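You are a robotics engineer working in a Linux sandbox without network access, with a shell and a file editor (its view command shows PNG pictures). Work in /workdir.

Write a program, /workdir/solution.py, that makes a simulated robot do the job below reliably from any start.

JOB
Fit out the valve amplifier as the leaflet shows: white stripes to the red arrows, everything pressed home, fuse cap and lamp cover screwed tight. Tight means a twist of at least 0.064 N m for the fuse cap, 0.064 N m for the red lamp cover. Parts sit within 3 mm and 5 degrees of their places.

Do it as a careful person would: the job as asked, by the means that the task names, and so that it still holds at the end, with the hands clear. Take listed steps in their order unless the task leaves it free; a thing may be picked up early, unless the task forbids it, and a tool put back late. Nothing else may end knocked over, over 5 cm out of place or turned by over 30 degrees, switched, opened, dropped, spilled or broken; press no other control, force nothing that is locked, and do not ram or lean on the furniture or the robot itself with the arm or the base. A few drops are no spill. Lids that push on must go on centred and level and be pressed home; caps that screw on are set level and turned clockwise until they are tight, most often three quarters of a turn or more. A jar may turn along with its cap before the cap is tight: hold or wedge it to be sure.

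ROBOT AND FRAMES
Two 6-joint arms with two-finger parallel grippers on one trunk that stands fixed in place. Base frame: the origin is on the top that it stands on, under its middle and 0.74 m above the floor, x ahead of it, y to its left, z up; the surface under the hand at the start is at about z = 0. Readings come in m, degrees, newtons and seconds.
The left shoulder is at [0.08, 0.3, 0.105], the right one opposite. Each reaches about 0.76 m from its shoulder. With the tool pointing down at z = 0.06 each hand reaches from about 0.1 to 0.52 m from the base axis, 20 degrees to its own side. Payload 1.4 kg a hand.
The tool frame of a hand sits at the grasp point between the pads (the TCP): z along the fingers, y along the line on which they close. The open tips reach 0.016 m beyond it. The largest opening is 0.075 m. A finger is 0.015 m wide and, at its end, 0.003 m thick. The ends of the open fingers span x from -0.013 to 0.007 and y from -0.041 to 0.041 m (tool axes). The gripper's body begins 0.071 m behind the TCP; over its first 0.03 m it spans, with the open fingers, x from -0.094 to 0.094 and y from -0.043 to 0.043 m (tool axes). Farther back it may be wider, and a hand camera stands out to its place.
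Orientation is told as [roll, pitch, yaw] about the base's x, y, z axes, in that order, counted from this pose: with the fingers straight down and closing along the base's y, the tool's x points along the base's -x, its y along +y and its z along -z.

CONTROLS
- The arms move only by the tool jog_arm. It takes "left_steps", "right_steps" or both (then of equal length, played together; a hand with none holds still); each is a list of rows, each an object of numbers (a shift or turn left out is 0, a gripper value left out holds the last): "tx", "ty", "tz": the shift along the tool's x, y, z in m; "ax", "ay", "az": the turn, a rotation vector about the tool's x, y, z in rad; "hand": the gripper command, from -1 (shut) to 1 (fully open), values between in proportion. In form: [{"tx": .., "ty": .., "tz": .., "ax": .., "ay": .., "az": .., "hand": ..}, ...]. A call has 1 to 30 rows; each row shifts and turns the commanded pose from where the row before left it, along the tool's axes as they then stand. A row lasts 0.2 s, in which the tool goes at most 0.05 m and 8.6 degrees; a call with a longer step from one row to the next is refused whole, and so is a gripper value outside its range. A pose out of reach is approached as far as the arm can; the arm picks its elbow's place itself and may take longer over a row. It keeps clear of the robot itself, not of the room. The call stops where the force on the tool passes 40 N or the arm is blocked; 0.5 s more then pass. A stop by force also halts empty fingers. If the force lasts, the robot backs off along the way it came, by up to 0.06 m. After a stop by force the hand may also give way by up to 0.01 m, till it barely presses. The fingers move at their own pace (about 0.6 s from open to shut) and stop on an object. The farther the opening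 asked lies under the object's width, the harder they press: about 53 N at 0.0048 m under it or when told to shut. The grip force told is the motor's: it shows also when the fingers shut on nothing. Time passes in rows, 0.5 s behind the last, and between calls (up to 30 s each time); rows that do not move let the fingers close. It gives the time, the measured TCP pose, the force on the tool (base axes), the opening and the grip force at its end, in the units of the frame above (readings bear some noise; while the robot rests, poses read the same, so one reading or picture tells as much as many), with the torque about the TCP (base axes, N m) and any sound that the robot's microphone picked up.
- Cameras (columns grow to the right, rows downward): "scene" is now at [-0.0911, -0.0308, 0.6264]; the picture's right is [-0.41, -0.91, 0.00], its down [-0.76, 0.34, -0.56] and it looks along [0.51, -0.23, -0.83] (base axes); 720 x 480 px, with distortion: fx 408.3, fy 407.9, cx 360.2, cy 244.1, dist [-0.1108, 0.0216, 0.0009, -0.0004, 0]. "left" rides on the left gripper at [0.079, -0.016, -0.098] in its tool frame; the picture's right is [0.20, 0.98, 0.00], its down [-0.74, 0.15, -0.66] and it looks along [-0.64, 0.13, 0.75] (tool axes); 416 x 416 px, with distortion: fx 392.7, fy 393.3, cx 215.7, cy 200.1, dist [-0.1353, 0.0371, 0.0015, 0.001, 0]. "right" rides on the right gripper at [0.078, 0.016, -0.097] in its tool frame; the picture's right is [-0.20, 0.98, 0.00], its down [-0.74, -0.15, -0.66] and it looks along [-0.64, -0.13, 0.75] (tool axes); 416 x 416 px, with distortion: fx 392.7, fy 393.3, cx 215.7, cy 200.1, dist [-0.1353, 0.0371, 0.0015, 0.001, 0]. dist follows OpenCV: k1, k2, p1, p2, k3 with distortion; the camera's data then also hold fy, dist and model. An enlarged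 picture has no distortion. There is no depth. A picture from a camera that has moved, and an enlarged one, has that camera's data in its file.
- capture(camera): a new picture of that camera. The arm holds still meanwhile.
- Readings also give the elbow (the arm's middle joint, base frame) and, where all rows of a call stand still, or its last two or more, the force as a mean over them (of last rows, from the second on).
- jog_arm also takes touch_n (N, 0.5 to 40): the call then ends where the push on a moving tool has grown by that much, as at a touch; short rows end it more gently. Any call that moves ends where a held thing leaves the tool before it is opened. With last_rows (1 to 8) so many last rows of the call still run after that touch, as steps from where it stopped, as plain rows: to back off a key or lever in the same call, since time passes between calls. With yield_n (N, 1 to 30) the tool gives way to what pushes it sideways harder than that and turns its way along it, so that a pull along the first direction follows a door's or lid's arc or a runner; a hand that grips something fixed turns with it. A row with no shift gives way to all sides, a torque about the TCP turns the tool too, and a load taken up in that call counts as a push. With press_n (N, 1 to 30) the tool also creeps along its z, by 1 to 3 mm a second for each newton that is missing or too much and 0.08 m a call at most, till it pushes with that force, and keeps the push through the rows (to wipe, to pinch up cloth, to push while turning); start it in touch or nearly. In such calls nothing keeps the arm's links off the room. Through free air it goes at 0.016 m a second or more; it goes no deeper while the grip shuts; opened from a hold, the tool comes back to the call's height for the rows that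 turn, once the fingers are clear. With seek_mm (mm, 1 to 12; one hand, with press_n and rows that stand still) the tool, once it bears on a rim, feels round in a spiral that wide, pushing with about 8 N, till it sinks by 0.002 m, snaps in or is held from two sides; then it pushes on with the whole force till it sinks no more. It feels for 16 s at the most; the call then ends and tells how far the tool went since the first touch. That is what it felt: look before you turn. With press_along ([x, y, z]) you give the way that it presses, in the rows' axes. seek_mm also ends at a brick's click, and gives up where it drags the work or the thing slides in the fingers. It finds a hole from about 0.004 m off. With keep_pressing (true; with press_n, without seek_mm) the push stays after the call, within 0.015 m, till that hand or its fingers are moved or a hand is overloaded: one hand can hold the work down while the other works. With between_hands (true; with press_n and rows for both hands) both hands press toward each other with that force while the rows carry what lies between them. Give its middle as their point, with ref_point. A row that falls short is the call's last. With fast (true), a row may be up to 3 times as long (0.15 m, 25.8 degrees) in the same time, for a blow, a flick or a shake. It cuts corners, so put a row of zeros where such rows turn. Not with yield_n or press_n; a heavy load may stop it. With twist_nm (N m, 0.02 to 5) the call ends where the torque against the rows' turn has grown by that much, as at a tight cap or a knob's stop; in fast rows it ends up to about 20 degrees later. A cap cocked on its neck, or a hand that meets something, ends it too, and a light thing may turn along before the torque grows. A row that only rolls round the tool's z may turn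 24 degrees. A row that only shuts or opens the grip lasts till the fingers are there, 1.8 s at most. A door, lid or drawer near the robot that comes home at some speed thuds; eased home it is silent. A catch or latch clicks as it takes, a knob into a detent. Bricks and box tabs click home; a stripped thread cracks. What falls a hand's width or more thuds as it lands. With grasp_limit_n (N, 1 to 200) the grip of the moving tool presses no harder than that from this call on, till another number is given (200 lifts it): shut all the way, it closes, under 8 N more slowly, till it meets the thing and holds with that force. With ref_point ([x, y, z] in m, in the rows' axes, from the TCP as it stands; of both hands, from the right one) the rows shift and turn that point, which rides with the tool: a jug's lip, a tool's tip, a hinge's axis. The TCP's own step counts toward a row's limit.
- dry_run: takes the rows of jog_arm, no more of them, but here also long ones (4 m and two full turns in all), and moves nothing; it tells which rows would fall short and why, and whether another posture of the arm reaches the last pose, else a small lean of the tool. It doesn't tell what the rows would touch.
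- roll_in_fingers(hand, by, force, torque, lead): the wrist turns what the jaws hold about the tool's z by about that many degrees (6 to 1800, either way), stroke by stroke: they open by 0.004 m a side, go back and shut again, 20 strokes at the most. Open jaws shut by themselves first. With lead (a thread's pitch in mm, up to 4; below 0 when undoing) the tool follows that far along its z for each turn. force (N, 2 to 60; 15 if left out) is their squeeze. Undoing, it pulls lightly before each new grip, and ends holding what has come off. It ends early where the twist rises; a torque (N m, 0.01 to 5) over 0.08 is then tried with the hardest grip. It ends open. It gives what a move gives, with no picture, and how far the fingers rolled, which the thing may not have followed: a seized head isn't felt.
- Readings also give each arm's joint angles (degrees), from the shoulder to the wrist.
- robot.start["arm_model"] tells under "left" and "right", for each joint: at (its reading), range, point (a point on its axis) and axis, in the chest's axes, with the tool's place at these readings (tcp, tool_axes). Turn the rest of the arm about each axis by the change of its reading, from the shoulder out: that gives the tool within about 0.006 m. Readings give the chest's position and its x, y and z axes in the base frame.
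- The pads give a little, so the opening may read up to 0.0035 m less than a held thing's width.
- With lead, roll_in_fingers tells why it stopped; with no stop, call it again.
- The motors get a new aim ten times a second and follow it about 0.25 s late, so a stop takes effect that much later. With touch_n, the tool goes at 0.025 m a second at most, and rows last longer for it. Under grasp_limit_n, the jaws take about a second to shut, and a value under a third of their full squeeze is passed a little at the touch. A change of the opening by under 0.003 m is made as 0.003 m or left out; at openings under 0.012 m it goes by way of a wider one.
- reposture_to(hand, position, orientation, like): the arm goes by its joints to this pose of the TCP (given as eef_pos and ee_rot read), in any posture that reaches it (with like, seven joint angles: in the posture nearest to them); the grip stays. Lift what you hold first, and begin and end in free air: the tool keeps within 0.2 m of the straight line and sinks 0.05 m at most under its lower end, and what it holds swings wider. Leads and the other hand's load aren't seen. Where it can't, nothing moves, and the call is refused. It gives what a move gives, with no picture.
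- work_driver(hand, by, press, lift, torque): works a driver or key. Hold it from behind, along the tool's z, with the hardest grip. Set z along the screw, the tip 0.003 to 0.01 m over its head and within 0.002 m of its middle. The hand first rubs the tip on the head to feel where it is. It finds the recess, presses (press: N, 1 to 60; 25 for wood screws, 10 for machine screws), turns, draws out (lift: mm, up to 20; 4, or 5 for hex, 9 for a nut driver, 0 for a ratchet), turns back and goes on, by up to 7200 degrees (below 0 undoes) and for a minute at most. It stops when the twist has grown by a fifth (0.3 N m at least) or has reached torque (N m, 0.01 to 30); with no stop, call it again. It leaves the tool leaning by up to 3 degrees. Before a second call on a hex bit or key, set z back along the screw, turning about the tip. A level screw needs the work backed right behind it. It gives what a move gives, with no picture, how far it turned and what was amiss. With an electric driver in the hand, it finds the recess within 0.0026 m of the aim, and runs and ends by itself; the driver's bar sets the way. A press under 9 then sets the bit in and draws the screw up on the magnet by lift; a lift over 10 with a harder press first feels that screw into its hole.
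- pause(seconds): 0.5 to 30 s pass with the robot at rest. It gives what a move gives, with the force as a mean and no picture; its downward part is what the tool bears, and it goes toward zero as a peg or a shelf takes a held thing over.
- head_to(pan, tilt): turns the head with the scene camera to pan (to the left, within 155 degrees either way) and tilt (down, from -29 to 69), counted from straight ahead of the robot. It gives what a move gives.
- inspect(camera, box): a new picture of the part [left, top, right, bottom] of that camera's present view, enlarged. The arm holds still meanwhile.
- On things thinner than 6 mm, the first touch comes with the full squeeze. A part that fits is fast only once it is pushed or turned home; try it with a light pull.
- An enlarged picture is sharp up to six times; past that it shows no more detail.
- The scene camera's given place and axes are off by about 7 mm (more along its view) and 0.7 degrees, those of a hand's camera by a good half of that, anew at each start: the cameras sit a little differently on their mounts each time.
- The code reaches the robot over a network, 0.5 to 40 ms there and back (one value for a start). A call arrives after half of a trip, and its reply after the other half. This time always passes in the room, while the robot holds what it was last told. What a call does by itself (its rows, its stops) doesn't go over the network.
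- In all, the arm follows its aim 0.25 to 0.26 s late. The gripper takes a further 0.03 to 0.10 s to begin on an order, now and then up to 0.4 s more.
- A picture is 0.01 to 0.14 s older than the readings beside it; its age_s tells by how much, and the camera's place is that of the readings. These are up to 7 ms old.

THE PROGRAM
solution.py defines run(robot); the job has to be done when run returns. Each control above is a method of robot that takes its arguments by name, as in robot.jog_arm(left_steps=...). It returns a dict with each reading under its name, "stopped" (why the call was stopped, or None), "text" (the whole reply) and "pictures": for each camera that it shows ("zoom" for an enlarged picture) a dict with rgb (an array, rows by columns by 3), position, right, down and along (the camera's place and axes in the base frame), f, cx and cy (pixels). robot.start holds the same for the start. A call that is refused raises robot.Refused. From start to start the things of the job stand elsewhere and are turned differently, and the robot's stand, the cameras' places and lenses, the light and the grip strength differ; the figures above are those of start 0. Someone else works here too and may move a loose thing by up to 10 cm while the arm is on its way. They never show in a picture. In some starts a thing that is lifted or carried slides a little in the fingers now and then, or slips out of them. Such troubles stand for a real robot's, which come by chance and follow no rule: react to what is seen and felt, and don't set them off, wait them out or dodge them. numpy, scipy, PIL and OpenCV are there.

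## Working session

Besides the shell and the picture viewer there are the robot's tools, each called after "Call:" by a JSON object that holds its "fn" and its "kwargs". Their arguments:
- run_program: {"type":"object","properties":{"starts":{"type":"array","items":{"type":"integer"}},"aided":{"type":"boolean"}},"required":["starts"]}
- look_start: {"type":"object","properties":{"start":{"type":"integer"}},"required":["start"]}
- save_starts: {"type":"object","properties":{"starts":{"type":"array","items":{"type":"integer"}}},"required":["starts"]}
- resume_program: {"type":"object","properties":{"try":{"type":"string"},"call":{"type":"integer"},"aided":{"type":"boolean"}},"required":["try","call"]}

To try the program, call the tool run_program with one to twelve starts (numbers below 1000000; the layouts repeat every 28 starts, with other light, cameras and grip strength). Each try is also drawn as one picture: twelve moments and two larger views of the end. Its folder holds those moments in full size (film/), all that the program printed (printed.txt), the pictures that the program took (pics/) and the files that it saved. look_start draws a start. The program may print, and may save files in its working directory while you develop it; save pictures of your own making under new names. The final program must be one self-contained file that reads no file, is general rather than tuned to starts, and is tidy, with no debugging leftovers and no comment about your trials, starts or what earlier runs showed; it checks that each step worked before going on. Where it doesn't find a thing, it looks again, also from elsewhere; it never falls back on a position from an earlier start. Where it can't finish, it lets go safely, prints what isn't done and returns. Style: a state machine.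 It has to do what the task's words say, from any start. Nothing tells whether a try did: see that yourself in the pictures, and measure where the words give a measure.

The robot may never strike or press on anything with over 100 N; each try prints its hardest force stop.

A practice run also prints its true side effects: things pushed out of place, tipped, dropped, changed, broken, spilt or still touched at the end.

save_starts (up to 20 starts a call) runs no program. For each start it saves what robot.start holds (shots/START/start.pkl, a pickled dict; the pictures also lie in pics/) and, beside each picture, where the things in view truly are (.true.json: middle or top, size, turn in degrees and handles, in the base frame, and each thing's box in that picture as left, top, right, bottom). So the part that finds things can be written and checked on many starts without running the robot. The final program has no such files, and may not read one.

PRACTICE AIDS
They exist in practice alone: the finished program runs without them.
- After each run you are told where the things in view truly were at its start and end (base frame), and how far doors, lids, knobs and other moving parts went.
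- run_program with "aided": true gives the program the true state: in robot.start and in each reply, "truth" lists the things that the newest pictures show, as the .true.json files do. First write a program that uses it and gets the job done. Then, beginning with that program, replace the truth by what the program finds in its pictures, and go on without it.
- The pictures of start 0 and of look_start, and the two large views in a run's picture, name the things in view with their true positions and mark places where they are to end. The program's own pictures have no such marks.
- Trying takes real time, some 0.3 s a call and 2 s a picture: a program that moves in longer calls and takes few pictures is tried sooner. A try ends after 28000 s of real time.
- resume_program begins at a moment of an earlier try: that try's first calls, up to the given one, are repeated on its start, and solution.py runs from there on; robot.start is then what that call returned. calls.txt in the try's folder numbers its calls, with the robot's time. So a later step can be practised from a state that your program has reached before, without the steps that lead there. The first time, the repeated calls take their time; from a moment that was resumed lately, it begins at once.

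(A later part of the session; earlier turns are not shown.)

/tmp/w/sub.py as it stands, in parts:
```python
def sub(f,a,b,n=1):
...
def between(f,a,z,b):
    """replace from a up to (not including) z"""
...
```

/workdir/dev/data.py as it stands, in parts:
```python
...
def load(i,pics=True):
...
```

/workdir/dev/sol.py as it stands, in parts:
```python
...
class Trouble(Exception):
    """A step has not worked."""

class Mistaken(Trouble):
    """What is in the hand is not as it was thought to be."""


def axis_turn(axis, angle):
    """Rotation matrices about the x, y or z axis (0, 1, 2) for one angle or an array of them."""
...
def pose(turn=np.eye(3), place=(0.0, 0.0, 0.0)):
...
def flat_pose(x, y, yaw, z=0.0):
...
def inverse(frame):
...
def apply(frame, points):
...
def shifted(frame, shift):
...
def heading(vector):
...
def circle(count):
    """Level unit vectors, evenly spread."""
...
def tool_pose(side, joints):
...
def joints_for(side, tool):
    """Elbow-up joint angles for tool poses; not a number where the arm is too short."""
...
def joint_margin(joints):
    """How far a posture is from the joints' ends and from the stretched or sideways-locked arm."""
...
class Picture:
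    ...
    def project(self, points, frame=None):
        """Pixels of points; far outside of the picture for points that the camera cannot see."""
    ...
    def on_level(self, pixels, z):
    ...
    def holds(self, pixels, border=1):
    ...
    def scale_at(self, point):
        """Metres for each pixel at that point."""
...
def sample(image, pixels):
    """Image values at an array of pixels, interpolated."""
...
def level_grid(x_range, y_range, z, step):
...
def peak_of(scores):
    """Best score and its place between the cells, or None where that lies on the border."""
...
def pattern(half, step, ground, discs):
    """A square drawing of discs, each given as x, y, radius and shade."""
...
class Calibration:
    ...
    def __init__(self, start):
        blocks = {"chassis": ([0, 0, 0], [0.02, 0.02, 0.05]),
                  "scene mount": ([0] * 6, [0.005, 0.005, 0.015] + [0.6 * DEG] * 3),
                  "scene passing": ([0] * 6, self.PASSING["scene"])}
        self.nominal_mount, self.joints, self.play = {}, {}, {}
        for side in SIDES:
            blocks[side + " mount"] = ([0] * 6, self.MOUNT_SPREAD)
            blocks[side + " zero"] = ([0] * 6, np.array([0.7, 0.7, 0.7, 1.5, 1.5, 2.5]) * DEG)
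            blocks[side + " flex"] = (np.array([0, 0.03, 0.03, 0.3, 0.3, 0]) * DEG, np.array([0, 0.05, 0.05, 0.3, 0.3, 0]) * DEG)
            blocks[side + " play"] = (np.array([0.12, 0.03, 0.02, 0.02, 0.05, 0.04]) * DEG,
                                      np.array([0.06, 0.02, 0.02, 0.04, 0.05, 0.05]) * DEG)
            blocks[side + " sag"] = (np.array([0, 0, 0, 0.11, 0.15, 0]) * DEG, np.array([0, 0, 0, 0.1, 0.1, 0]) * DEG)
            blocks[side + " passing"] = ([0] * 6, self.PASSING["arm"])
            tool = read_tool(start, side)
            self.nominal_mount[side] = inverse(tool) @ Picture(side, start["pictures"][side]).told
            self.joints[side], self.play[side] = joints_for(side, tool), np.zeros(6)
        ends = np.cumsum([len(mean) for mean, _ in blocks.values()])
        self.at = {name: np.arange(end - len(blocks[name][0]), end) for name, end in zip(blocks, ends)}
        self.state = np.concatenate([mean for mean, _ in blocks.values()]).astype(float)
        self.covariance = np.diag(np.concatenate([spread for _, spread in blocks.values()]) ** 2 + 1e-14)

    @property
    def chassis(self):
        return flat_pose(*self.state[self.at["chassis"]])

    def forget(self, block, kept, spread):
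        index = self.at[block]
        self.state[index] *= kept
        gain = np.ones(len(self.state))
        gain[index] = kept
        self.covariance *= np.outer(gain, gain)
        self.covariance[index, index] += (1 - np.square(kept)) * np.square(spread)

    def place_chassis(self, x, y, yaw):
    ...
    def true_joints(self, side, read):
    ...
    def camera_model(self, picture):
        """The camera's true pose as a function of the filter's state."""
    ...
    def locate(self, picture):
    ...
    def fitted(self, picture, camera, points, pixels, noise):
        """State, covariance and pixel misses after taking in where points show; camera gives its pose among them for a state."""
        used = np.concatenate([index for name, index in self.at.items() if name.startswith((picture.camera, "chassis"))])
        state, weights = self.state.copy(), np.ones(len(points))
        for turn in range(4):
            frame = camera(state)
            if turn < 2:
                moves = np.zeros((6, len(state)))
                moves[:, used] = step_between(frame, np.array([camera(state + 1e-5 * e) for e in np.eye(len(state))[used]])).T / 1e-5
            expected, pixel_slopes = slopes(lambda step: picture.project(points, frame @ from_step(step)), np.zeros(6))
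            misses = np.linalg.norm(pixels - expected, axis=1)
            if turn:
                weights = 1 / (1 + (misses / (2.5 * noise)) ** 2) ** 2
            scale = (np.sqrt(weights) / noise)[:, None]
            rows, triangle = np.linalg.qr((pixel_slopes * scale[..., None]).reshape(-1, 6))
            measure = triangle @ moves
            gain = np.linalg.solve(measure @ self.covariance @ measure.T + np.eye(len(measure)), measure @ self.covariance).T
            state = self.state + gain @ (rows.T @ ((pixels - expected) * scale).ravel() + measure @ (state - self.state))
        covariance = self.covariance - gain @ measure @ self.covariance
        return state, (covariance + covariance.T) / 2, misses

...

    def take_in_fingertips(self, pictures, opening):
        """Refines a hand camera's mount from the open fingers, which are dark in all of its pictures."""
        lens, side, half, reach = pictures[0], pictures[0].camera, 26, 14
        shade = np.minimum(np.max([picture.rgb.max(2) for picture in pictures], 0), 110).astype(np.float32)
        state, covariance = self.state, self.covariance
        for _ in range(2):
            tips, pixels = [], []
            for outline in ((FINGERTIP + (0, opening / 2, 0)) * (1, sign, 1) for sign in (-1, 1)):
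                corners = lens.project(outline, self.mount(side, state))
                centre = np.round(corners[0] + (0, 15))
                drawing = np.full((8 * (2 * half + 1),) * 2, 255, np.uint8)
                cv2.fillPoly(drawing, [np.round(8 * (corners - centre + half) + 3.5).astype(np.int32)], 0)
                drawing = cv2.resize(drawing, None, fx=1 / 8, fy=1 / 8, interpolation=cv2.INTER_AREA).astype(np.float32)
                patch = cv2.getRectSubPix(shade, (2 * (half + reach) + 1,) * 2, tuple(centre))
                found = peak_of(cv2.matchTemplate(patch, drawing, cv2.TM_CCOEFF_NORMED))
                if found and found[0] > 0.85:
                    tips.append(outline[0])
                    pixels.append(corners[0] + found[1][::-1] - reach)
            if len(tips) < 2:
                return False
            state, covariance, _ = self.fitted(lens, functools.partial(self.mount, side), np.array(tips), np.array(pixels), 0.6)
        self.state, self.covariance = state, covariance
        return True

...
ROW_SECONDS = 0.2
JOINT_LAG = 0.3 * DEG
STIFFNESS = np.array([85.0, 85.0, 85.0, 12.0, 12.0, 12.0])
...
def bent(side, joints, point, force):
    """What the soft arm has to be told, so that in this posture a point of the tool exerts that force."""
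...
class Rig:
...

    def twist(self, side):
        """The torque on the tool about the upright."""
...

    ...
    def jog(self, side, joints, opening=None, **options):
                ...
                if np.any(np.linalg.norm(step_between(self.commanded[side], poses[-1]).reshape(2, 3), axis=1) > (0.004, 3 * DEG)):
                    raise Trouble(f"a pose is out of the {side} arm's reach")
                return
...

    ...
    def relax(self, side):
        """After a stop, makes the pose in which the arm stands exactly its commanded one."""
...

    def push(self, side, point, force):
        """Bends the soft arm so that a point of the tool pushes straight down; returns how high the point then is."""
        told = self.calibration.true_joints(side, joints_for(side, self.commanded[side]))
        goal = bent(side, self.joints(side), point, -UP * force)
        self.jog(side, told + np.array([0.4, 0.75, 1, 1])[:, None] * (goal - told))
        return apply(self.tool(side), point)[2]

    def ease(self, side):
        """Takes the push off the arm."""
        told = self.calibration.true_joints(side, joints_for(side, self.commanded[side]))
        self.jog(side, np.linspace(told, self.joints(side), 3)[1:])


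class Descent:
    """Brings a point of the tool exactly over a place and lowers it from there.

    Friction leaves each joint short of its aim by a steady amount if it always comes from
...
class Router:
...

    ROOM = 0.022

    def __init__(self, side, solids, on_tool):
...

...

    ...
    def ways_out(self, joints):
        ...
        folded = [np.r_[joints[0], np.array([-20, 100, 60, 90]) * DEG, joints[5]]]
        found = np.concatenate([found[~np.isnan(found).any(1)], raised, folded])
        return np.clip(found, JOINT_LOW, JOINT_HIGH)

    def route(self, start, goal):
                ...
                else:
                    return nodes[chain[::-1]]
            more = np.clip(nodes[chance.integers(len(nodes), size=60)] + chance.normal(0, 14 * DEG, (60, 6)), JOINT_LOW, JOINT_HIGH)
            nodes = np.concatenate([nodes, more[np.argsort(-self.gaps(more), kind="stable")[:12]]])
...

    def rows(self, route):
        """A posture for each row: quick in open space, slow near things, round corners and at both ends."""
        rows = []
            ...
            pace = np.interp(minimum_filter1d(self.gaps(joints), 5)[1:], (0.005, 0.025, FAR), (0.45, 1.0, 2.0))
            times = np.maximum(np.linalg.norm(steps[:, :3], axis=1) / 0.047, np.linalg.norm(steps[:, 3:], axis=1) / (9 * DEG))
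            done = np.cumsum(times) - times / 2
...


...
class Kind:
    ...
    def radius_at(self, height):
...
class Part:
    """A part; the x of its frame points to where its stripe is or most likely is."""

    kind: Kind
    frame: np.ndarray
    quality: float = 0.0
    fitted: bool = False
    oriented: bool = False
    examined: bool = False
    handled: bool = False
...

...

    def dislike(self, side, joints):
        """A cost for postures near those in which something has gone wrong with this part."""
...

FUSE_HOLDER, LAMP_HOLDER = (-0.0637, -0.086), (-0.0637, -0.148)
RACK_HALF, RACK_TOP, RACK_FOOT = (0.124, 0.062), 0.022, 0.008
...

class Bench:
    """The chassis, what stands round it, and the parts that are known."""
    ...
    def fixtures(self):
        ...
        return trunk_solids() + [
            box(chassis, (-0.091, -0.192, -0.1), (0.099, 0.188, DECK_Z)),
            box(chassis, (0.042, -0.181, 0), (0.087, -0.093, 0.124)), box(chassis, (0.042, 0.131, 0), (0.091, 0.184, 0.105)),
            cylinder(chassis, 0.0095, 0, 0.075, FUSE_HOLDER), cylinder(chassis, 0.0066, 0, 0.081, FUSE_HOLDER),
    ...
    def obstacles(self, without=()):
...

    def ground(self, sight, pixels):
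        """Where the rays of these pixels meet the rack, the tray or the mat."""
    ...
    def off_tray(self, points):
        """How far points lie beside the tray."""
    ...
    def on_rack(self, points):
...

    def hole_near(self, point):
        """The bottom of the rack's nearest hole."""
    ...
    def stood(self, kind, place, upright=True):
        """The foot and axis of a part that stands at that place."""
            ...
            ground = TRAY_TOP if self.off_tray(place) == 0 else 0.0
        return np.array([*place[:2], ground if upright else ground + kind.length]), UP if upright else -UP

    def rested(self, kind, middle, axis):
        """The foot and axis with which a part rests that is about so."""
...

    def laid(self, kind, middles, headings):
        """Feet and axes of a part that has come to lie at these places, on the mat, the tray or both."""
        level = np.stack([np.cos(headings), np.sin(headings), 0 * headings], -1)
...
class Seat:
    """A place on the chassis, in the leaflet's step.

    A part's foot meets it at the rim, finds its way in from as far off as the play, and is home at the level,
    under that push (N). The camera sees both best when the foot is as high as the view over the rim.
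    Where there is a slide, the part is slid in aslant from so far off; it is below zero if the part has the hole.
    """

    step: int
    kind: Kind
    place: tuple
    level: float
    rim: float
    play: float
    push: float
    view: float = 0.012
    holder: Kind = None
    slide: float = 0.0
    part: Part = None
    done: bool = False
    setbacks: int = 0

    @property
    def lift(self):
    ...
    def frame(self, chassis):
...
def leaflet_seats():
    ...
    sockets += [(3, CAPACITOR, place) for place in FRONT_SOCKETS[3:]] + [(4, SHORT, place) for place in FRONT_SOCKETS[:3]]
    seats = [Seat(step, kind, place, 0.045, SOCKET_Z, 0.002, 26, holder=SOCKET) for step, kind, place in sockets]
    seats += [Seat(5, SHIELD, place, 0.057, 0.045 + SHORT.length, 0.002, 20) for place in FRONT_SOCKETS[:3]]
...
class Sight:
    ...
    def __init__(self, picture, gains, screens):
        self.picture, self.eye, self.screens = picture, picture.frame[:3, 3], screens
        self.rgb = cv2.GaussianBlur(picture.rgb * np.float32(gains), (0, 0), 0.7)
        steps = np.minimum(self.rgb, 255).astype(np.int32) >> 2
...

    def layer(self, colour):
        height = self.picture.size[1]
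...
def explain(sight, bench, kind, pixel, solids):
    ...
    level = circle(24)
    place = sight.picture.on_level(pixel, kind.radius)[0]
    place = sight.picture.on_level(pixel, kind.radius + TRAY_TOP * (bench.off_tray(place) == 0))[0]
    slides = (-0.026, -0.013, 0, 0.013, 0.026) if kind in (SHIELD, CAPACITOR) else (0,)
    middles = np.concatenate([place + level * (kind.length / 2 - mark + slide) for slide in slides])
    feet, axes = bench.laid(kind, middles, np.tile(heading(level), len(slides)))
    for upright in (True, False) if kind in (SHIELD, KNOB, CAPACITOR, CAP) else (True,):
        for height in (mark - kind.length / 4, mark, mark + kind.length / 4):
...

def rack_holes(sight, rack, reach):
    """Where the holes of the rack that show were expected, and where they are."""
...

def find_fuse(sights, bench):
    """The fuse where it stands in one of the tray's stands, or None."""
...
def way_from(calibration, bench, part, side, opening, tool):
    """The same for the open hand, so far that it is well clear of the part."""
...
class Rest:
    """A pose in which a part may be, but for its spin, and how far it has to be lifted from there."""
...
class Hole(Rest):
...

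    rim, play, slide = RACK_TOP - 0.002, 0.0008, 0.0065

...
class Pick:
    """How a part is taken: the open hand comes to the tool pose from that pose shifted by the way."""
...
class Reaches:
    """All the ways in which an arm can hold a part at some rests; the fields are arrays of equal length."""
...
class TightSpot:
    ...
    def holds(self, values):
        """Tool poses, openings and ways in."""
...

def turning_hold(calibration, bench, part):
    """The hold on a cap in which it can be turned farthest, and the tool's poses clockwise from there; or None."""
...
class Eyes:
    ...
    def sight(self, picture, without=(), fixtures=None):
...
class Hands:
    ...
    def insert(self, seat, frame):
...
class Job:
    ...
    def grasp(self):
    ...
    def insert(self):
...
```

```bash
cd /tmp/w; cat sub.py; cat > ed1.py <<'E'
from sub import *
# ---- calibration: the rack as a second set of marks
f='20_calibration'
sub(f,'''        blocks = {"chassis": ([0, 0, 0], [0.02, 0.02, 0.05]),
''','''        blocks = {"chassis": ([0, 0, 0], [0.02, 0.02, 0.05]), "rack": ([0, 0, 0], [0, 0, 0]),
''')
sub(f,'name.startswith((picture.camera, "chassis"))','name.startswith((picture.camera, "chassis", "rack"))')
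sub(f,'''    def take_in_fingertips(self''','''    def take_in_rack(self, picture, rack, holes, pixels, doubt):
        """Refines the calibration and the rack's pose, which may be off by the doubt, from its holes; None if they disagree."""
        camera, noise = self.camera_model(picture), max(0.0003 / picture.scale_at(rack[:3, 3]), 0.5)
        self.forget("rack", 0.0, [doubt, doubt, doubt / 0.15])
        self.forget(picture.camera + " passing", 0.9, 8 * self.PASSING["scene" if picture.camera == "scene" else "arm"])

        def moved(state):
            return rack @ flat_pose(*state[self.at["rack"]])

        state, covariance, misses = self.fitted(picture, lambda state: inverse(moved(state)) @ camera(state), holes, pixels, noise)
        if np.median(misses) > 3 * noise:
            return None
        self.state, self.covariance = state, covariance
        self.locate(picture)
        return moved(state)

    def take_in_fingertips(self''')
f='60_vision'
between(f,'def rack_holes(','def find_fuse(','''def rack_holes(sight, rack, reach=0.024):
    """The holes of the rack that show within a reach of where they are expected, and their pixels."""
    picture, step = sight.picture, 0.0008
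    grid = level_grid((-0.14, 0.14), (-0.08, 0.08), RACK_TOP, step)
    red = sample(sight.rgb[..., 0], picture.project(apply(rack, grid))) + 1
    wood = cv2.morphologyEx(red, cv2.MORPH_CLOSE, cv2.getStructuringElement(cv2.MORPH_ELLIPSE, (37, 37)))
    drawing = pattern(0.0145, step, 1, [(0, 0, 0.0105, 0)])
    match = cv2.matchTemplate(np.pad(np.clip(red / wood, 0.65, 0.9), len(drawing) // 2, mode="edge"), drawing, cv2.TM_CCOEFF_NORMED)
    holes, pixels = [], []
    for hole in np.insert(RACK_HOLES, 2, RACK_TOP, axis=1):
        score, cell = peak_of(np.where(np.linalg.norm(grid - hole, axis=-1) < reach + 0.003, match, -1)) or (0, np.zeros(2))
        centre = grid[0, 0] + np.append(cell, 0) * step
        rim = picture.project(apply(rack, centre + 0.011 * circle(12)))
        if score > 0.9 and np.linalg.norm(centre - hole) < reach and picture.holds(rim, 0).all():
            holes.append(hole)
            pixels.append(picture.project(apply(rack, centre)))
    return np.reshape(holes, (-1, 3)), np.reshape(pixels, (-1, 2))


''')
sub(f,'''        self.picture, self.eye, self.screens = picture, picture.frame[:3, 3], screens
''','''        self.picture, self.screens = picture, screens
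''')
sub(f,'''    def layer(self, colour):''','''    @property
    def eye(self):
        return self.picture.frame[:3, 3]

    def layer(self, colour):''')
sub(f,'''    place = sight.picture.on_level(pixel, kind.radius)[0]
    place = sight.picture.on_level(pixel, kind.radius + TRAY_TOP * (bench.off_tray(place) == 0))[0]
    slides = (-0.026, -0.013, 0, 0.013, 0.026) if kind in (SHIELD, CAPACITOR) else (0,)
    middles = np.concatenate([place + level * (kind.length / 2 - mark + slide) for slide in slides])
    feet, axes = bench.laid(kind, middles, np.tile(heading(level), len(slides)))
''','''    places = np.concatenate([sight.picture.on_level(pixel, kind.radius + top) for top in (0.0, TRAY_TOP, RACK_TOP)])
    places = places[np.unique(bench.level_at(places).clip(max=RACK_TOP), return_index=True)[1]]
    places = np.concatenate([sight.picture.on_level(pixel, kind.radius + top) for top in bench.level_at(places).clip(max=RACK_TOP)])
    slides = (-0.026, -0.013, 0, 0.013, 0.026) if kind in (SHIELD, CAPACITOR) else (0,)
    middles = np.concatenate([place + level * (kind.length / 2 - mark + slide) for place in places for slide in slides])
    feet, axes = bench.laid(kind, middles, np.resize(heading(level), len(middles)))
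''')
E
python ed1.py; grep -n "fit_rack\|rack_holes\|\.rested\|\.stood\|off_tray\|on_rack\|in_rack\|in_stand\|seat\.part\|\.fitted\b" /workdir/src/*.py
```

```text
def sub(f,a,b,n=1):
    f='/workdir/src/'+f if '/' not in f else f
    s=open(f).read(); assert s.count(a)>=1,(f,a); assert n==0 or s.count(a)==1,('many',f,a); open(f,'w').write(s.replace(a,b))
def between(f,a,z,b):
    """replace from a up to (not including) z"""
    f='/workdir/src/'+f if '/' not in f else f
    s=open(f).read(); assert s.count(a)==1,(f,a,s.count(a)); i=s.index(a); j=s.index(z,i+1) if z else len(s); open(f,'w').write(s[:i]+b+s[j:])
/workdir/src/20_calibration.py:255:            state = self.fitted(picture, over_chassis, points, pixels, max(0.0008 / scale, 0.5))[0]
/workdir/src/20_calibration.py:260:            state, covariance, misses = self.fitted(picture, over_chassis, points, pixels, noise)
/workdir/src/20_calibration.py:289:            state, covariance, _ = self.fitted(lens, functools.partial(self.mount, side), np.array(tips), np.array(pixels), 0.6)
/workdir/src/50_parts.py:133:    def in_rack(self):
/workdir/src/50_parts.py:137:    def in_stand(self):
/workdir/src/50_parts.py:217:        return [part for part in self.parts if not part.fitted and kind in (None, part.kind)]
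/workdir/src/50_parts.py:231:        cells[:, 2] += np.where(self.on_rack(cells), RACK_TOP, TRAY_TOP * (self.off_tray(cells) == 0))
/workdir/src/50_parts.py:241:    def off_tray(self, points):
/workdir/src/50_parts.py:245:    def on_rack(self, points):
/workdir/src/50_parts.py:255:        if self.on_rack(place):
/workdir/src/50_parts.py:258:            ground = TRAY_TOP if self.off_tray(place) == 0 else 0.0
/workdir/src/50_parts.py:263:        return self.stood(kind, middle, axis[2] > 0) if abs(axis[2]) > 0.8 else self.laid(kind, middle, heading(axis))
/workdir/src/50_parts.py:270:        beside = self.off_tray(middles[..., None, :] + along[:, None] * level[..., None, :])
/workdir/src/60_vision.py:230:    place = sight.picture.on_level(pixel, kind.radius + TRAY_TOP * (bench.off_tray(place) == 0))[0]
/workdir/src/60_vision.py:236:            ground = bench.stood(kind, sight.picture.on_level(pixel, height)[0])[0][2]
/workdir/src/60_vision.py:237:            foot, axis = bench.stood(kind, sight.picture.on_level(pixel, ground + height)[0], upright)
/workdir/src/60_vision.py:333:def rack_holes(sight, rack, reach):
/workdir/src/60_vision.py:347:def fit_rack(sight, rack, reach):
/workdir/src/60_vision.py:349:    expected, found = rack_holes(sight, rack, reach)
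/workdir/src/65_edges.py:150:    kind, fits = FUSE_IN_STAND if part.in_stand else part.kind, []
/workdir/src/65_edges.py:154:        start = along_axis(*bench.rested(part.kind, part.middle, way * part.frame[:3, 2])[::-1])
/workdir/src/70_plan.py:105:        return Rest(part.frame, 0.02 + 0.012 * (part.in_rack or part.in_stand)), 0
/workdir/src/80_eyes.py:144:        bench.rack = max((fit_rack(sight, bench.rack, 0.008) for sight in sights), key=lambda fit: fit[1])[0]
/workdir/src/80_eyes.py:160:        ranked = sorted(bench.parts, key=lambda part: -part.quality - part.fitted)
/workdir/src/80_eyes.py:173:            if part is chosen or whole and not part.examined and not part.in_rack:
/workdir/src/80_eyes.py:250:        if part.in_rack:
/workdir/src/80_eyes.py:251:            bench.rack = fit_rack(sight, bench.rack, 0.008)[0]
/workdir/src/80_eyes.py:256:        foot, axis = bench.rested(part.kind, part.middle, part.frame[:3, 2])
/workdir/src/85_hands.py:96:                bench.rack = fit_rack(sight, bench.rack, 0.008)[0]
/workdir/src/90_job.py:95:        self.seat = min(due, key=lambda seat: (seat.part is None, seat.setbacks // 2))
/workdir/src/90_job.py:96:        if self.seat.part:
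/workdir/src/90_job.py:167:        straight = 0.025 * (part.in_rack or part.in_stand)
/workdir/src/90_job.py:204:        seat.part, seat.done, part.fitted = part, seat.kind not in (CAP, COVER), True
/workdir/src/90_job.py:208:        rig, arms, part = self.rig, self.arms, self.seat.part
/workdir/src/90_job.py:234:            hands.back_off(self.seat.part)Traceback (most recent call last):
  File "/tmp/w/ed1.py", line 4, in <module>
    sub(f,'''        blocks = {"chassis": ([0, 0, 0], [0.02, 0.02, 0.05]),
    ~~~^^^^^^^^^^^^^^^^^^^^^^^^^^^^^^^^^^^^^^^^^^^^^^^^^^^^^^^^^^^^^^^^^^^
    ''','''        blocks = {"chassis": ([0, 0, 0], [0.02, 0.02, 0.05]), "rack": ([0, 0, 0], [0, 0, 0]),
    ^^^^^^^^^^^^^^^^^^^^^^^^^^^^^^^^^^^^^^^^^^^^^^^^^^^^^^^^^^^^^^^^^^^^^^^^^^^^^^^^^^^^^^^^^^^^^^^^^^^^
    ''')
    ^^^^
  File "/tmp/w/sub.py", line 3, in sub
    s=open(f).read(); assert s.count(a)>=1,(f,a); assert n==0 or s.count(a)==1,('many',f,a); open(f,'w').write(s.replace(a,b))
      ~~~~^^^
FileNotFoundError: [Errno 2] No such file or directory: '/workdir/src/20_calibration'
```

```bash
cd /tmp/w; sed -i "s#f='/workdir/src/'+f if '/' not in f else f#f='/workdir/src/'+f.replace('.py','')+'.py' if '/' not in f else f#" sub.py
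python - <<'E'
s=open('ed1.py').read()
a=s.index("''','''    places = np.concatenate([sight.picture.on_level(pixel, kind.radius + top)")
b=s.index("    slides = (-0.026",a)
s=s[:a]+"""''','''    tops = np.array([0.0, TRAY_TOP, RACK_TOP])
    places = np.concatenate([sight.picture.on_level(pixel, kind.radius + top) for top in tops])
    misfits = abs(bench.level_at(places) - tops)
    places = places[misfits == misfits.min()]
"""+s[b:]
open('ed1.py','w').write(s)
E
python ed1.py
cat > ed2.py <<'E'
from sub import *
f='50_parts'
sub(f,'''    quality: float = 0.0
    fitted: bool = False
''','''    quality: float = 0.0
    seat: "Seat" = None
    fitted: bool = False
''')
sub(f,'''    """A part; the x of its frame points to where its stripe is or most likely is."""
''','''    """A part; the x of its frame points to where its stripe is or most likely is.

    It is fitted if it is to stay in the seat that it is in.
    """
''')
sub(f,'''    def dislike(self''','''    @property
    def depth(self):
        """How far it has to be drawn straight up to come free."""
        return self.seat.rim - self.seat.level + 0.011 if self.seat else 0.025 * (self.in_rack or self.in_stand)

    def dislike(self''')
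sub(f,'''FUSE_HOLDER, LAMP_HOLDER =''','''DECK_MIDDLE, DECK_HALF = (0.004, -0.002), (0.095, 0.19)
FUSE_HOLDER, LAMP_HOLDER =''')
sub(f,'''    def ground(self, sight, pixels):''','''    def part_in(self, seat):
        return next((part for part in self.parts if part.seat is seat), None)

    def move_rack(self, rack):
        for part in self.parts:
            if part.in_rack:
                part.frame = rack @ inverse(self.rack) @ part.frame
        self.rack = rack

    def ground(self, sight, pixels):''')
sub(f,'''        cells[:, 2] += np.where(self.on_rack(cells), RACK_TOP, TRAY_TOP * (self.off_tray(cells) == 0))
''','''        cells[:, 2] += np.minimum(self.level_at(cells), RACK_TOP)
''')
between(f,'    def off_tray(self','    def hole_near','''    def level_at(self, points):
        """The height of the mat, the tray, the rack or the deck at these places."""
        boards = ((self.tray, TRAY_HALF, TRAY_TOP), (self.rack, RACK_HALF, RACK_TOP), (self.chassis @ flat_pose(*DECK_MIDDLE, 0), DECK_HALF, DECK_Z))
        return np.max([top * (beside(frame, half, points) == 0) for frame, half, top in boards], 0)

''')
sub(f,'''class Bench:''','''def beside(frame, half, points):
    """How far points lie beside a board."""
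    return np.linalg.norm(np.maximum(abs(apply(inverse(frame), points)[..., :2]) - half, 0), axis=-1)


class Bench:''')
between(f,'''        if self.on_rack(place):''','''        return np.array([*place[:2]''','''        ground = self.level_at(place)
        ground = RACK_FOOT if kind.stripe and upright and ground == RACK_TOP else ground
''')
between(f,'    def rested(self','    def laid(','''    def rested(self, part, way=1):
        """The foot and axis with which a part rests that is about as it is thought to be, or else the other way round."""
        axis = way * part.frame[:3, 2]
        if part.seat:
            return part.frame[:3, 3], UP
        return self.stood(part.kind, part.middle, axis[2] > 0) if part.stands else self.laid(part.kind, part.middle, heading(axis))

''')
sub(f,'''come to lie at these places, on the mat, the tray or both."""''','''come to lie at these places, maybe with one end up on the tray."""''')
sub(f,'''        beside = self.off_tray(middles[..., None, :] + along[:, None] * level[..., None, :])
        least = np.maximum(radii, np.where(beside < radii, TRAY_TOP + np.sqrt(np.maximum(radii ** 2 - beside ** 2, 0)), 0))
''','''        off = beside(self.tray, TRAY_HALF, middles[..., None, :] + along[:, None] * level[..., None, :])
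        on_tray = np.where(off < radii, TRAY_TOP + np.sqrt(np.maximum(radii ** 2 - off ** 2, 0)), 0)
        ground = self.level_at(middles)[..., None]
        least = np.maximum(radii + ground * (ground > TRAY_TOP), on_tray)
''')
between(f,'''    """A place on the chassis, in the leaflet's step.''','''    @property
    def lift''','''    """A place on the chassis, in the leaflet's step.

    A part's foot meets it at the rim, finds its way in from as far off as the play, and is home at the level.
    The camera sees both best when the foot is as high as the view over the rim.
    Where there is a slide, the part is slid in aslant from so far off; it is below zero if the part has the hole.
    """

    step: int
    kind: Kind
    place: tuple
    level: float
    rim: float
    play: float
    snaps: bool
    view: float = 0.012
    holder: Kind = None
    slide: float = 0.0
    slant: float = 12 * DEG
    done: bool = False
    setbacks: int = 0

''')
between(f,'''    seats = [Seat(step, kind, place, 0.045''',None,'''    seats = [Seat(step, kind, place, 0.045, SOCKET_Z, 0.002, True, holder=SOCKET) for step, kind, place in sockets]
    seats += [Seat(5, SHIELD, place, 0.055, 0.045 + SHORT.length, 0.002, True) for place in FRONT_SOCKETS[:3]]
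    seats += [Seat(6, FUSE, FUSE_HOLDER, 0.063, 0.081, 0.0005, False, 0.018, FUSE_POST, 0.0022),
              Seat(6, BULB, LAMP_HOLDER, 0.057, 0.069, 0.0007, False, 0.022, LAMP_POST, 0.0022),
              Seat(7, CAP, FUSE_HOLDER, 0.078, 0.09, 0.0007, False, 0.018, FUSE_POST),
              Seat(7, COVER, LAMP_HOLDER, 0.066, 0.083, 0.0007, False, 0.018, LAMP_POST)]
    return seats + [Seat(8, KNOB, place, 0.059, 0.0685, 0.001, True, holder=SHAFT, slide=-0.0022) for place in SHAFTS]
''')
sub(f,'''            box(chassis, (-0.091, -0.192, -0.1), (0.099, 0.188, DECK_Z)),
''','''            box(chassis @ flat_pose(*DECK_MIDDLE, 0), (-DECK_HALF[0], -DECK_HALF[1], -0.1), (*DECK_HALF, DECK_Z)),
''')
sub('65_edges','bench.rested(part.kind, part.middle, way * part.frame[:3, 2])','bench.rested(part, way)')
f='70_plan'
sub(f,'Rest(part.frame, 0.02 + 0.012 * (part.in_rack or part.in_stand)), 0','Rest(part.frame, max(part.depth + 0.007, 0.02)), 0')
sub(f,'rim, play, slide = RACK_TOP - 0.002, 0.0008, 0.0065','rim, play, slide, slant = RACK_TOP - 0.002, 0.0008, 0.0065, 20 * DEG')
sub(f,'''def turning_hold(''','''def pressing_hold(calibration, bench, part):
    """How the fingertips best come down on the top of a part in its seat; or None."""
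    kind = part.kind
    opening = 2 * (kind.radius_at(kind.length - 0.003) - 0.0045)
    tools = pose(axis_turn(1, LEANS[:11]) @ np.diag([1, -1, -1]), kind.length * UP) @ pose(place=-TIP_Z * UP)
    grasps = [(side, opening, tool) for side in SIDES for tool in tools]
    ways = Reaches(calibration, bench.obstacles([part]), part, [Rest(part.frame, 0.01)], grasps)
    costs = ways.cost + 6 * (np.tile(LEANS[:11], 2)[ways.grasp] - 8 * DEG) ** 2
    for index in np.argsort(costs)[:25]:
        side = grasps[ways.grasp[index]][0]
        tool = tool_pose(side, ways.joints[index])
        way, room = way_from(calibration, bench, part, side, opening, shifted(tool, 0.004 * UP))
        if room > 0.002:
            return Pick(costs[index], side, opening, tool, way)
    return None


def turning_hold(''')

f='40_space'
sub(f,'''        found = np.concatenate([found[~np.isnan(found).any(1)], raised, folded])
        return np.clip(found, JOINT_LOW, JOINT_HIGH)
''','''        return np.clip(np.concatenate([found[~np.isnan(found).any(1)], raised, folded]), *self.RANGE)
''')
sub(f,'''    ROOM = 0.022
''','''    ROOM, RANGE = 0.022, (JOINT_LOW + 7 * DEG, JOINT_HIGH - 7 * DEG)
''')
sub(f,'(60, 6)), JOINT_LOW, JOINT_HIGH)','(60, 6)), *self.RANGE)')
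sub(f,'''quick in open space, slow near things, round corners and at both ends."""''','''quick in open space, slow near things, near the joints' ends, round corners and at both ends."""''')
sub(f,'''            times = np.maximum(''','''            pace = np.minimum(pace, np.interp(joint_margin(joints[1:]), (3 * DEG, 9 * DEG), (0.8, 2.0)))
            times = np.maximum(''')

f='10_geometry'
sub(f,'''class Mistaken(Trouble):''','''class Astray(Trouble):
    """An arm has not kept to its way."""


class Mistaken(Trouble):''')

f='30_rig'
sub(f,'''raise Trouble(f"a pose is out of the {side} arm's reach")''','''raise Astray(f"a pose is out of the {side} arm's reach")''')
sub(f,'''    def twist(self, side):''','''    def latches(self):
        """How many more snaps than pops have been heard."""
        return self.heard.count("snap") - self.heard.count("pop")

    def twist(self, side):''')
between(f,'    def push(self','    def ease(','''    def push(self, side, point, force):
        """Bends the soft arm so that a point of the tool pushes straight down; returns how high the point then is."""
        told = self.calibration.true_joints(side, joints_for(side, self.commanded[side]))
        goal = bent(side, self.joints(side), point, -UP * force)
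        try:
            self.jog(side, told + np.array([0.4, 0.75, 1, 1])[:, None] * (goal - told))
        except Trouble:
            self.relax(side)
        return apply(self.tool(side), point)[2]

    def most_push(self, side, point):
        """The hardest such push under which the wrist does not give too much."""
        joints = self.joints(side)
        return MOST_BEND / abs(bent(side, joints, point, -UP) - joints).max()

''')
sub(f,'JOINT_LAG = 0.3 * DEG','JOINT_LAG, MOST_BEND = 0.3 * DEG, 11 * DEG')
E
python ed2.py; grep -h -B14 -A3 "heard: pop" /workdir/runs/025_start{1,9}/log.txt | cut -c1-210 | head -90
```

```text
 294    check #27 q 0.50 moved [-1.7  3.4  2.4] stripe 0 or 1 err [-0.7  2.6  2.4] tyaw 47/-28 ttilt 0
 294    level 2.4 -> [-0.1 -0.1 -0.3]
 294 approach cpu 0.3 
 298    take w 30.4 miss [0.  0.9 1.1] F [-0.3 -0.3  1.3] g 52.0
 299    inhand #28 q 0.41 reg 0 stripe 1 d [0.7 1.3 2.2] [  2.   -0.7 -13.3] foot [-75.4 258.   31.2] err [0.2 0.9 4.2] tyaw 47/-42 ttilt 2
 299 grasp cpu 0.3 
 304 carry cpu 0.2 -> SEAT [62. 34. 45.] toolz [ 13.1  -3.2 -99.1]
 304    inhand #29 q 0.48 reg 14 stripe 1 d [0.  0.1 0. ] [ 0.1 -0.3  0.4] foot [62.  33.8 70.5] err [-0.4 -0.2  0.5] tyaw -89/-178 ttilt 0
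 304    holder [62.  34.  55.5] d [0. 0. 0.]
 310    lower -> True foot [62.1 33.5 52.6] aim [62. 34. 45.]
 311    push 9 foot [61.7 32.2 46.3] F [1.6 0.8 5.4]
 312    push 18 foot [61.2 32.2 45.2] F [ 0.   1.1 17. ]
 314    ! jog_arm heard: snap
 314    push 26 foot [60.8 32.2 43.3] F [-1.5  0.7 23.1]
 317    ! jog_arm heard: pop
 317 insert cpu 0.3 
 317    CONFIRM #30 tall valve q 0.48 d [-0.3  0.3  0.5] tilt 0.4 err [-0.5  0.  -1. ] tyaw -78/-178 ttilt 0 stripe 1 11.4 TRUEYAW -80.0
 317 confirm cpu 0.2 
--
 948 choose cpu 3.6 === valve shield at [-182.4 -300.7   35. ] stands 1 may_seat 1 cost 0.6 right
 953    check #120 q 0.69 moved [-2.1 -1.9  3.2] stripe 0 or 1 err [-2.8 -1.1  3.2] tyaw -96/-150 ttilt 0
 953    level 3.2 -> [-0.1  0.1 -0.2]
 953 approach cpu 0.3 
 956    take w 33.8 miss [ 0.  -0.6  0.6] F [0.1 1.1 0.4] g 52.1
 957    inhand #121 q 0.64 reg 0 stripe 1 d [-0.1  0.3  0.2] [ 0.2 -0.2 -0. ] foot [-191.8 -304.5   32.9] err [-2.8 -0.2  2.9] tyaw -95/-150 ttilt 0
 957 grasp cpu 0.3 
 960 carry cpu 0.4 -> SEAT [-2. 74. 57.] toolz [ 20.2 -18.6 -96.2]
 960    inhand #122 q 0.71 reg 11 stripe 1 d [ 0.8 -0.3 -0. ] [-0.1 -0.2  0. ] foot [ -3.2  74.4 130.5] err [ 0.4  0.2 -0.5] tyaw -154/152 ttilt 1
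 970    lower -> True foot [-1.9 73.1 59. ] aim [-2. 74. 57.]
 971    push 9 foot [-2.4 72.8 58.7] F [-0.9  0.   7.7]
 972    push 18 foot [-3.4 73.9 58.3] F [ 2.3  0.9 17.2]
 974    push 20 foot [-3.4 73.5 58.2] F [-0.9  0.3 17.6]
 975    push 24 foot [-4.3 72.6 56.7] F [-0.2 -0.9 22.2]
 976    ! jog_arm heard: pop
 976    push 28 foot [-5.6 72.  53.4] F [ 0.8 -0.4 24.5]
 976 TROUBLE in insert : the valve shield does not go home
 978    ! jog_arm heard: snap
--
1022 carry cpu 0.4 -> stand [-258.1 -323.5    0. ] toolz [ 26.1   6.8 -96.3]
1022    inhand #127 q 0.77 reg 0 stripe 1 d [-0.6  0.6  0.3] [0.8 0.8 0. ] foot [-259.8 -324.4   23.2] err [-1.5 -1.1  4.2] tyaw 144/60 ttilt 0
1028 set_down cpu 0.3 
1028 choose cpu 4.0 === valve shield at [-182.4 -300.7   35. ] stands 1 may_seat 1 cost 1.0 right
1035    check #128 q 0.76 moved [-0.1  1.3  2.8] stripe 0 or 1 err [-3.3 -1.7  2.8] tyaw 101/45 ttilt 0
1035    level 2.8 -> [-0.1  0.3 -0.3]
1035 approach cpu 0.3 
1038    take w 34.1 miss [ 2.6 -1.2  1.7] F [-0.8  2.2 -0.3] g 52.1
1040    inhand #129 q 0.78 reg 0 stripe 1 d [ 0.3  0.4 -0. ] [-0.1 -0.4  0. ] foot [-188.6 -281.6   32.2] err [-2.4 -0.3  2.2] tyaw 100/45 ttilt 1
1040 grasp cpu 0.4 
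1044 carry cpu 0.2 -> SEAT [-2. 12. 57.] toolz [ 19.6  34.8 -91.7]
1044    inhand #130 q 0.67 reg 0 stripe 1 d [ 0.1 -0.1 -0. ] [0. 0. 0.] foot [ -4.2  11.9 132.1] err [-0.7 -1.1 -0.9] tyaw -123/-178 ttilt 1
1052    lower -> True foot [-0.4 11.2 75.9] aim [-2. 12. 57.]
1054    push 9 foot [-1.2 10.5 76.2] F [-0.7 -0.1  7.6]
1055    ! jog_arm heard: pop
1055    push 18 foot [-7.5  9.1 57.6] F [6.9 1.7 8.9]
1056    push 20 foot [-7.2  9.2 56.7] F [-1.7  0.8 17.5]
1057    push 24 foot [-8.8  8.9 54.3] F [ 0.5 -0.6 19.7]
```

```bash
cd /workdir/runs/025_start1; ls; grep -n "" calls.txt | awk -F'[ ]+' '{print}' | grep -E " 31[0-8]\.[0-9]" | cut -c1-420; head -3 calls.txt | cut -c1-300
```

```text
calls.txt
film
film.png
log.txt
m
pics
printed.txt
solution.py
217:217 310.8 s jog_arm
218:218 312.1 s jog_arm
219:219 313.5 s jog_arm
220:220 314.4 s jog_arm
221:221 315.3 s jog_arm
222:222 316.8 s jog_arm
223:223 316.8 s capture
1 2.8 s jog_arm
2 5.5 s jog_arm
3 6.7 s head_to
```

```bash
cd /workdir; rm -f /tmp/a.png; python mont.py /tmp/a.png 2 0.8 runs/025_start1/m/029.jpg runs/025_start1/m/030.jpg; python - <<'E'
import sys; sys.path.insert(0,'/workdir/dev')
import pickle; from sol import *
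np.set_printoptions(precision=1,suppress=True,linewidth=200)
for n in (29,30):
    d=pickle.load(open('/workdir/runs/025_start1/m/%03d.pkl'%n,'rb')); s=d['pic']['camera']; T=inverse(d['chassis'])@tool_pose(s,d['joints'][s])
    print(s,T[:3,3]*1000,T[:3,:3].T*100,d['joints'][s]/DEG,d['width'][s])
E
```

```text
right [ 60.6  33.9 129.2] [[-84.1  52.4 -13.1]
 [ 52.4  85.1   3.6]
 [ 13.1  -3.9 -99.1]] [ 7.8 19.2 80.2 73.3 93.  37.8] 0.0304
right [ 26.   28.1 168.4] [[-83.9  53.3 -10.9]
 [ 53.3  84.6   3.8]
 [ 11.2  -2.6 -99.3]] [ 7.  13.2 79.2 81.4 92.1 37.6] 0.0424
```

View /tmp/a.png

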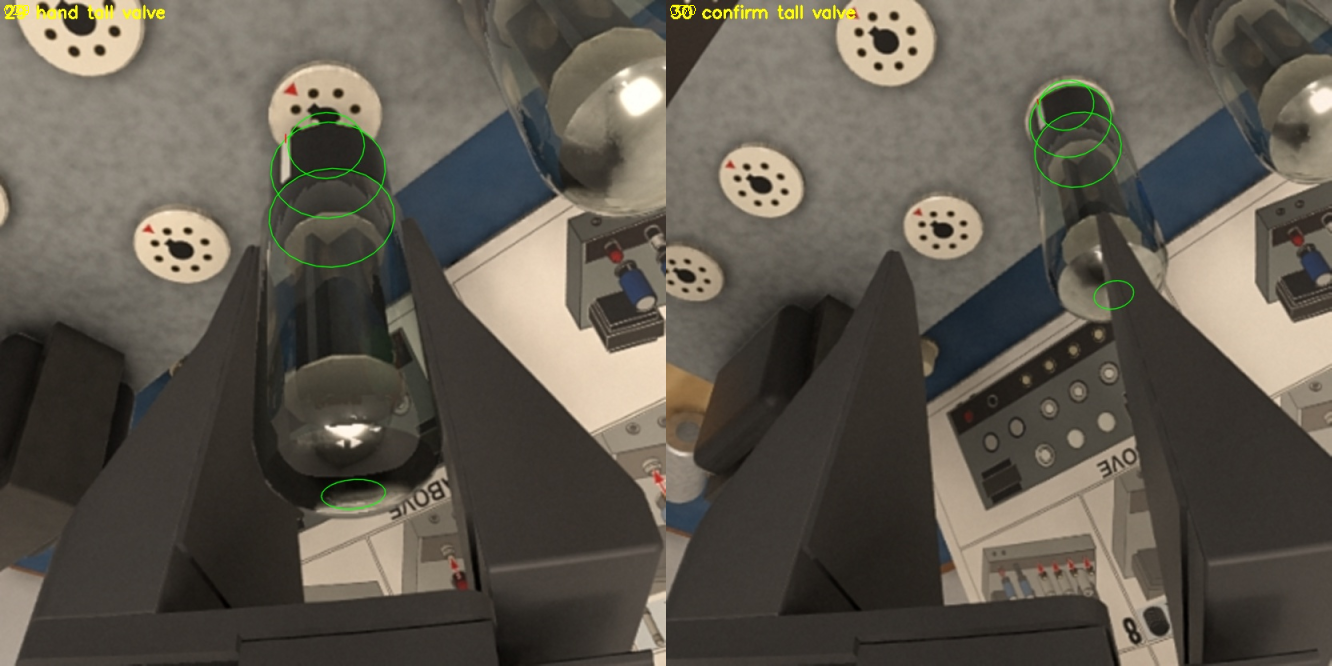

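```bash
cd /workdir; grep CONFIRM runs/02[345]_*/log.txt | grep -E "fuse|bulb|lamp" | cut -c1-130; rm -f /tmp/a.png; python mont.py /tmp/a.png 4 0.4 $(grep CONFIRM runs/02[345]_*/log.txt | grep -E "white fuse|bulb" | sed -E 's#(runs/[^/]*)/log.txt.*\#([0-9]+) .*#\1 \2#' | awk '{printf "%s/m/%03d.jpg ",$1,$2}') $(grep CONFIRM runs/02[345]_*/log.txt | grep -E "lamp|fuse cap" | head -4 | sed -E 's#(runs/[^/]*)/log.txt.*\#([0-9]+) .*#\1 \2#' | awk '{printf "%s/m/%03d.jpg ",$1,$2}')
```

```text
runs/024_start4/log.txt: 135    CONFIRM #5 white fuse q 0.41 d [-0.1  0.3 -0.3] tilt 0.2 err [-0.  -0.1  6. ] tyaw -139/-47 ttilt 
runs/024_start4/log.txt: 161    CONFIRM #11 pilot bulb q 0.83 d [ 0.3 -0.1  0.5] tilt 2.2 err [-0.7  0.5  0. ] tyaw 32/-92 ttilt 0
runs/024_start4/log.txt: 213    CONFIRM #19 fuse cap q 0.62 d [ 1.  -0.  -0.8] tilt 0.4 err [-0.1  0.   0. ] tyaw -12/-106 ttilt 0
runs/024_start4/log.txt: 216    CONFIRM #20 fuse cap q 0.53 d [ 0.3 -0.1 -0.4] tilt 1.0 err [-0.1  0.   0. ] tyaw -12/-106 ttilt 0
runs/024_start4/log.txt: 327    CONFIRM #21 fuse cap q 0.60 d [-0.9  0.3 -3.8] tilt 0.6 err [-0.1  0.   3. ] tyaw -12/-106 ttilt 0
runs/024_start4/log.txt: 374    CONFIRM #22 fuse cap q 0.62 d [ 0.4  0.6 -3.9] tilt 0.3 err [-0.1  0.   3. ] tyaw -12/-106 ttilt 0
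runs/024_start4/log.txt: 467    CONFIRM #23 fuse cap q 0.56 d [ 0.9  0.1 -4.2] tilt 0.0 err [-0.1  0.   3. ] tyaw -12/-106 ttilt 0
runs/025_start0/log.txt:1071    CONFIRM #139 white fuse q 0.32 d [-0.6  0.4 -6.8] tilt 2.1 err [-17.7  -1.9   8. ] tyaw -161/-75 t
runs/025_start0/log.txt:1115    CONFIRM #148 pilot bulb q 0.84 d [-0.2  0.1  1. ] tilt 2.1 err [ 1.2 -1.1  0. ] tyaw -119/76 ttilt
runs/025_start0/log.txt:1143    CONFIRM #153 fuse cap q 0.49 d [-0.4 -0.1 -2.2] tilt 1.7 err [ 1.6  0.8 -1. ] tyaw 167/-84 ttilt 1
runs/025_start0/log.txt:1146    CONFIRM #154 fuse cap q 0.38 d [-1.3  0.4 -0. ] tilt 2.5 err [ 1.6  0.8 -1. ] tyaw 167/-84 ttilt 1
runs/025_start0/log.txt:1200    CONFIRM #155 fuse cap q 0.69 d [ 0.9 -1.3 -2. ] tilt 0.0 err [-0.4 -1.2  2. ] tyaw 137/-84 ttilt 0
runs/025_start0/log.txt:1250    CONFIRM #164 red lamp cover q 0.75 d [-2.3 -0.5  1.1] tilt 0.1 err [ 3.2 -0.8 -0.5] tyaw 155/77 tt
runs/025_start0/log.txt:1254    CONFIRM #165 red lamp cover q 0.71 d [-2.9 -0.6  2.7] tilt 4.2 err [ 3.2 -0.8 -0.5] tyaw 155/77 tt
runs/025_start0/log.txt:1289    CONFIRM #166 red lamp cover q 0.73 d [-2.6  0.3  1.2] tilt 3.7 err [ 3.2 -0.8  1.5] tyaw -12/77 tt
```

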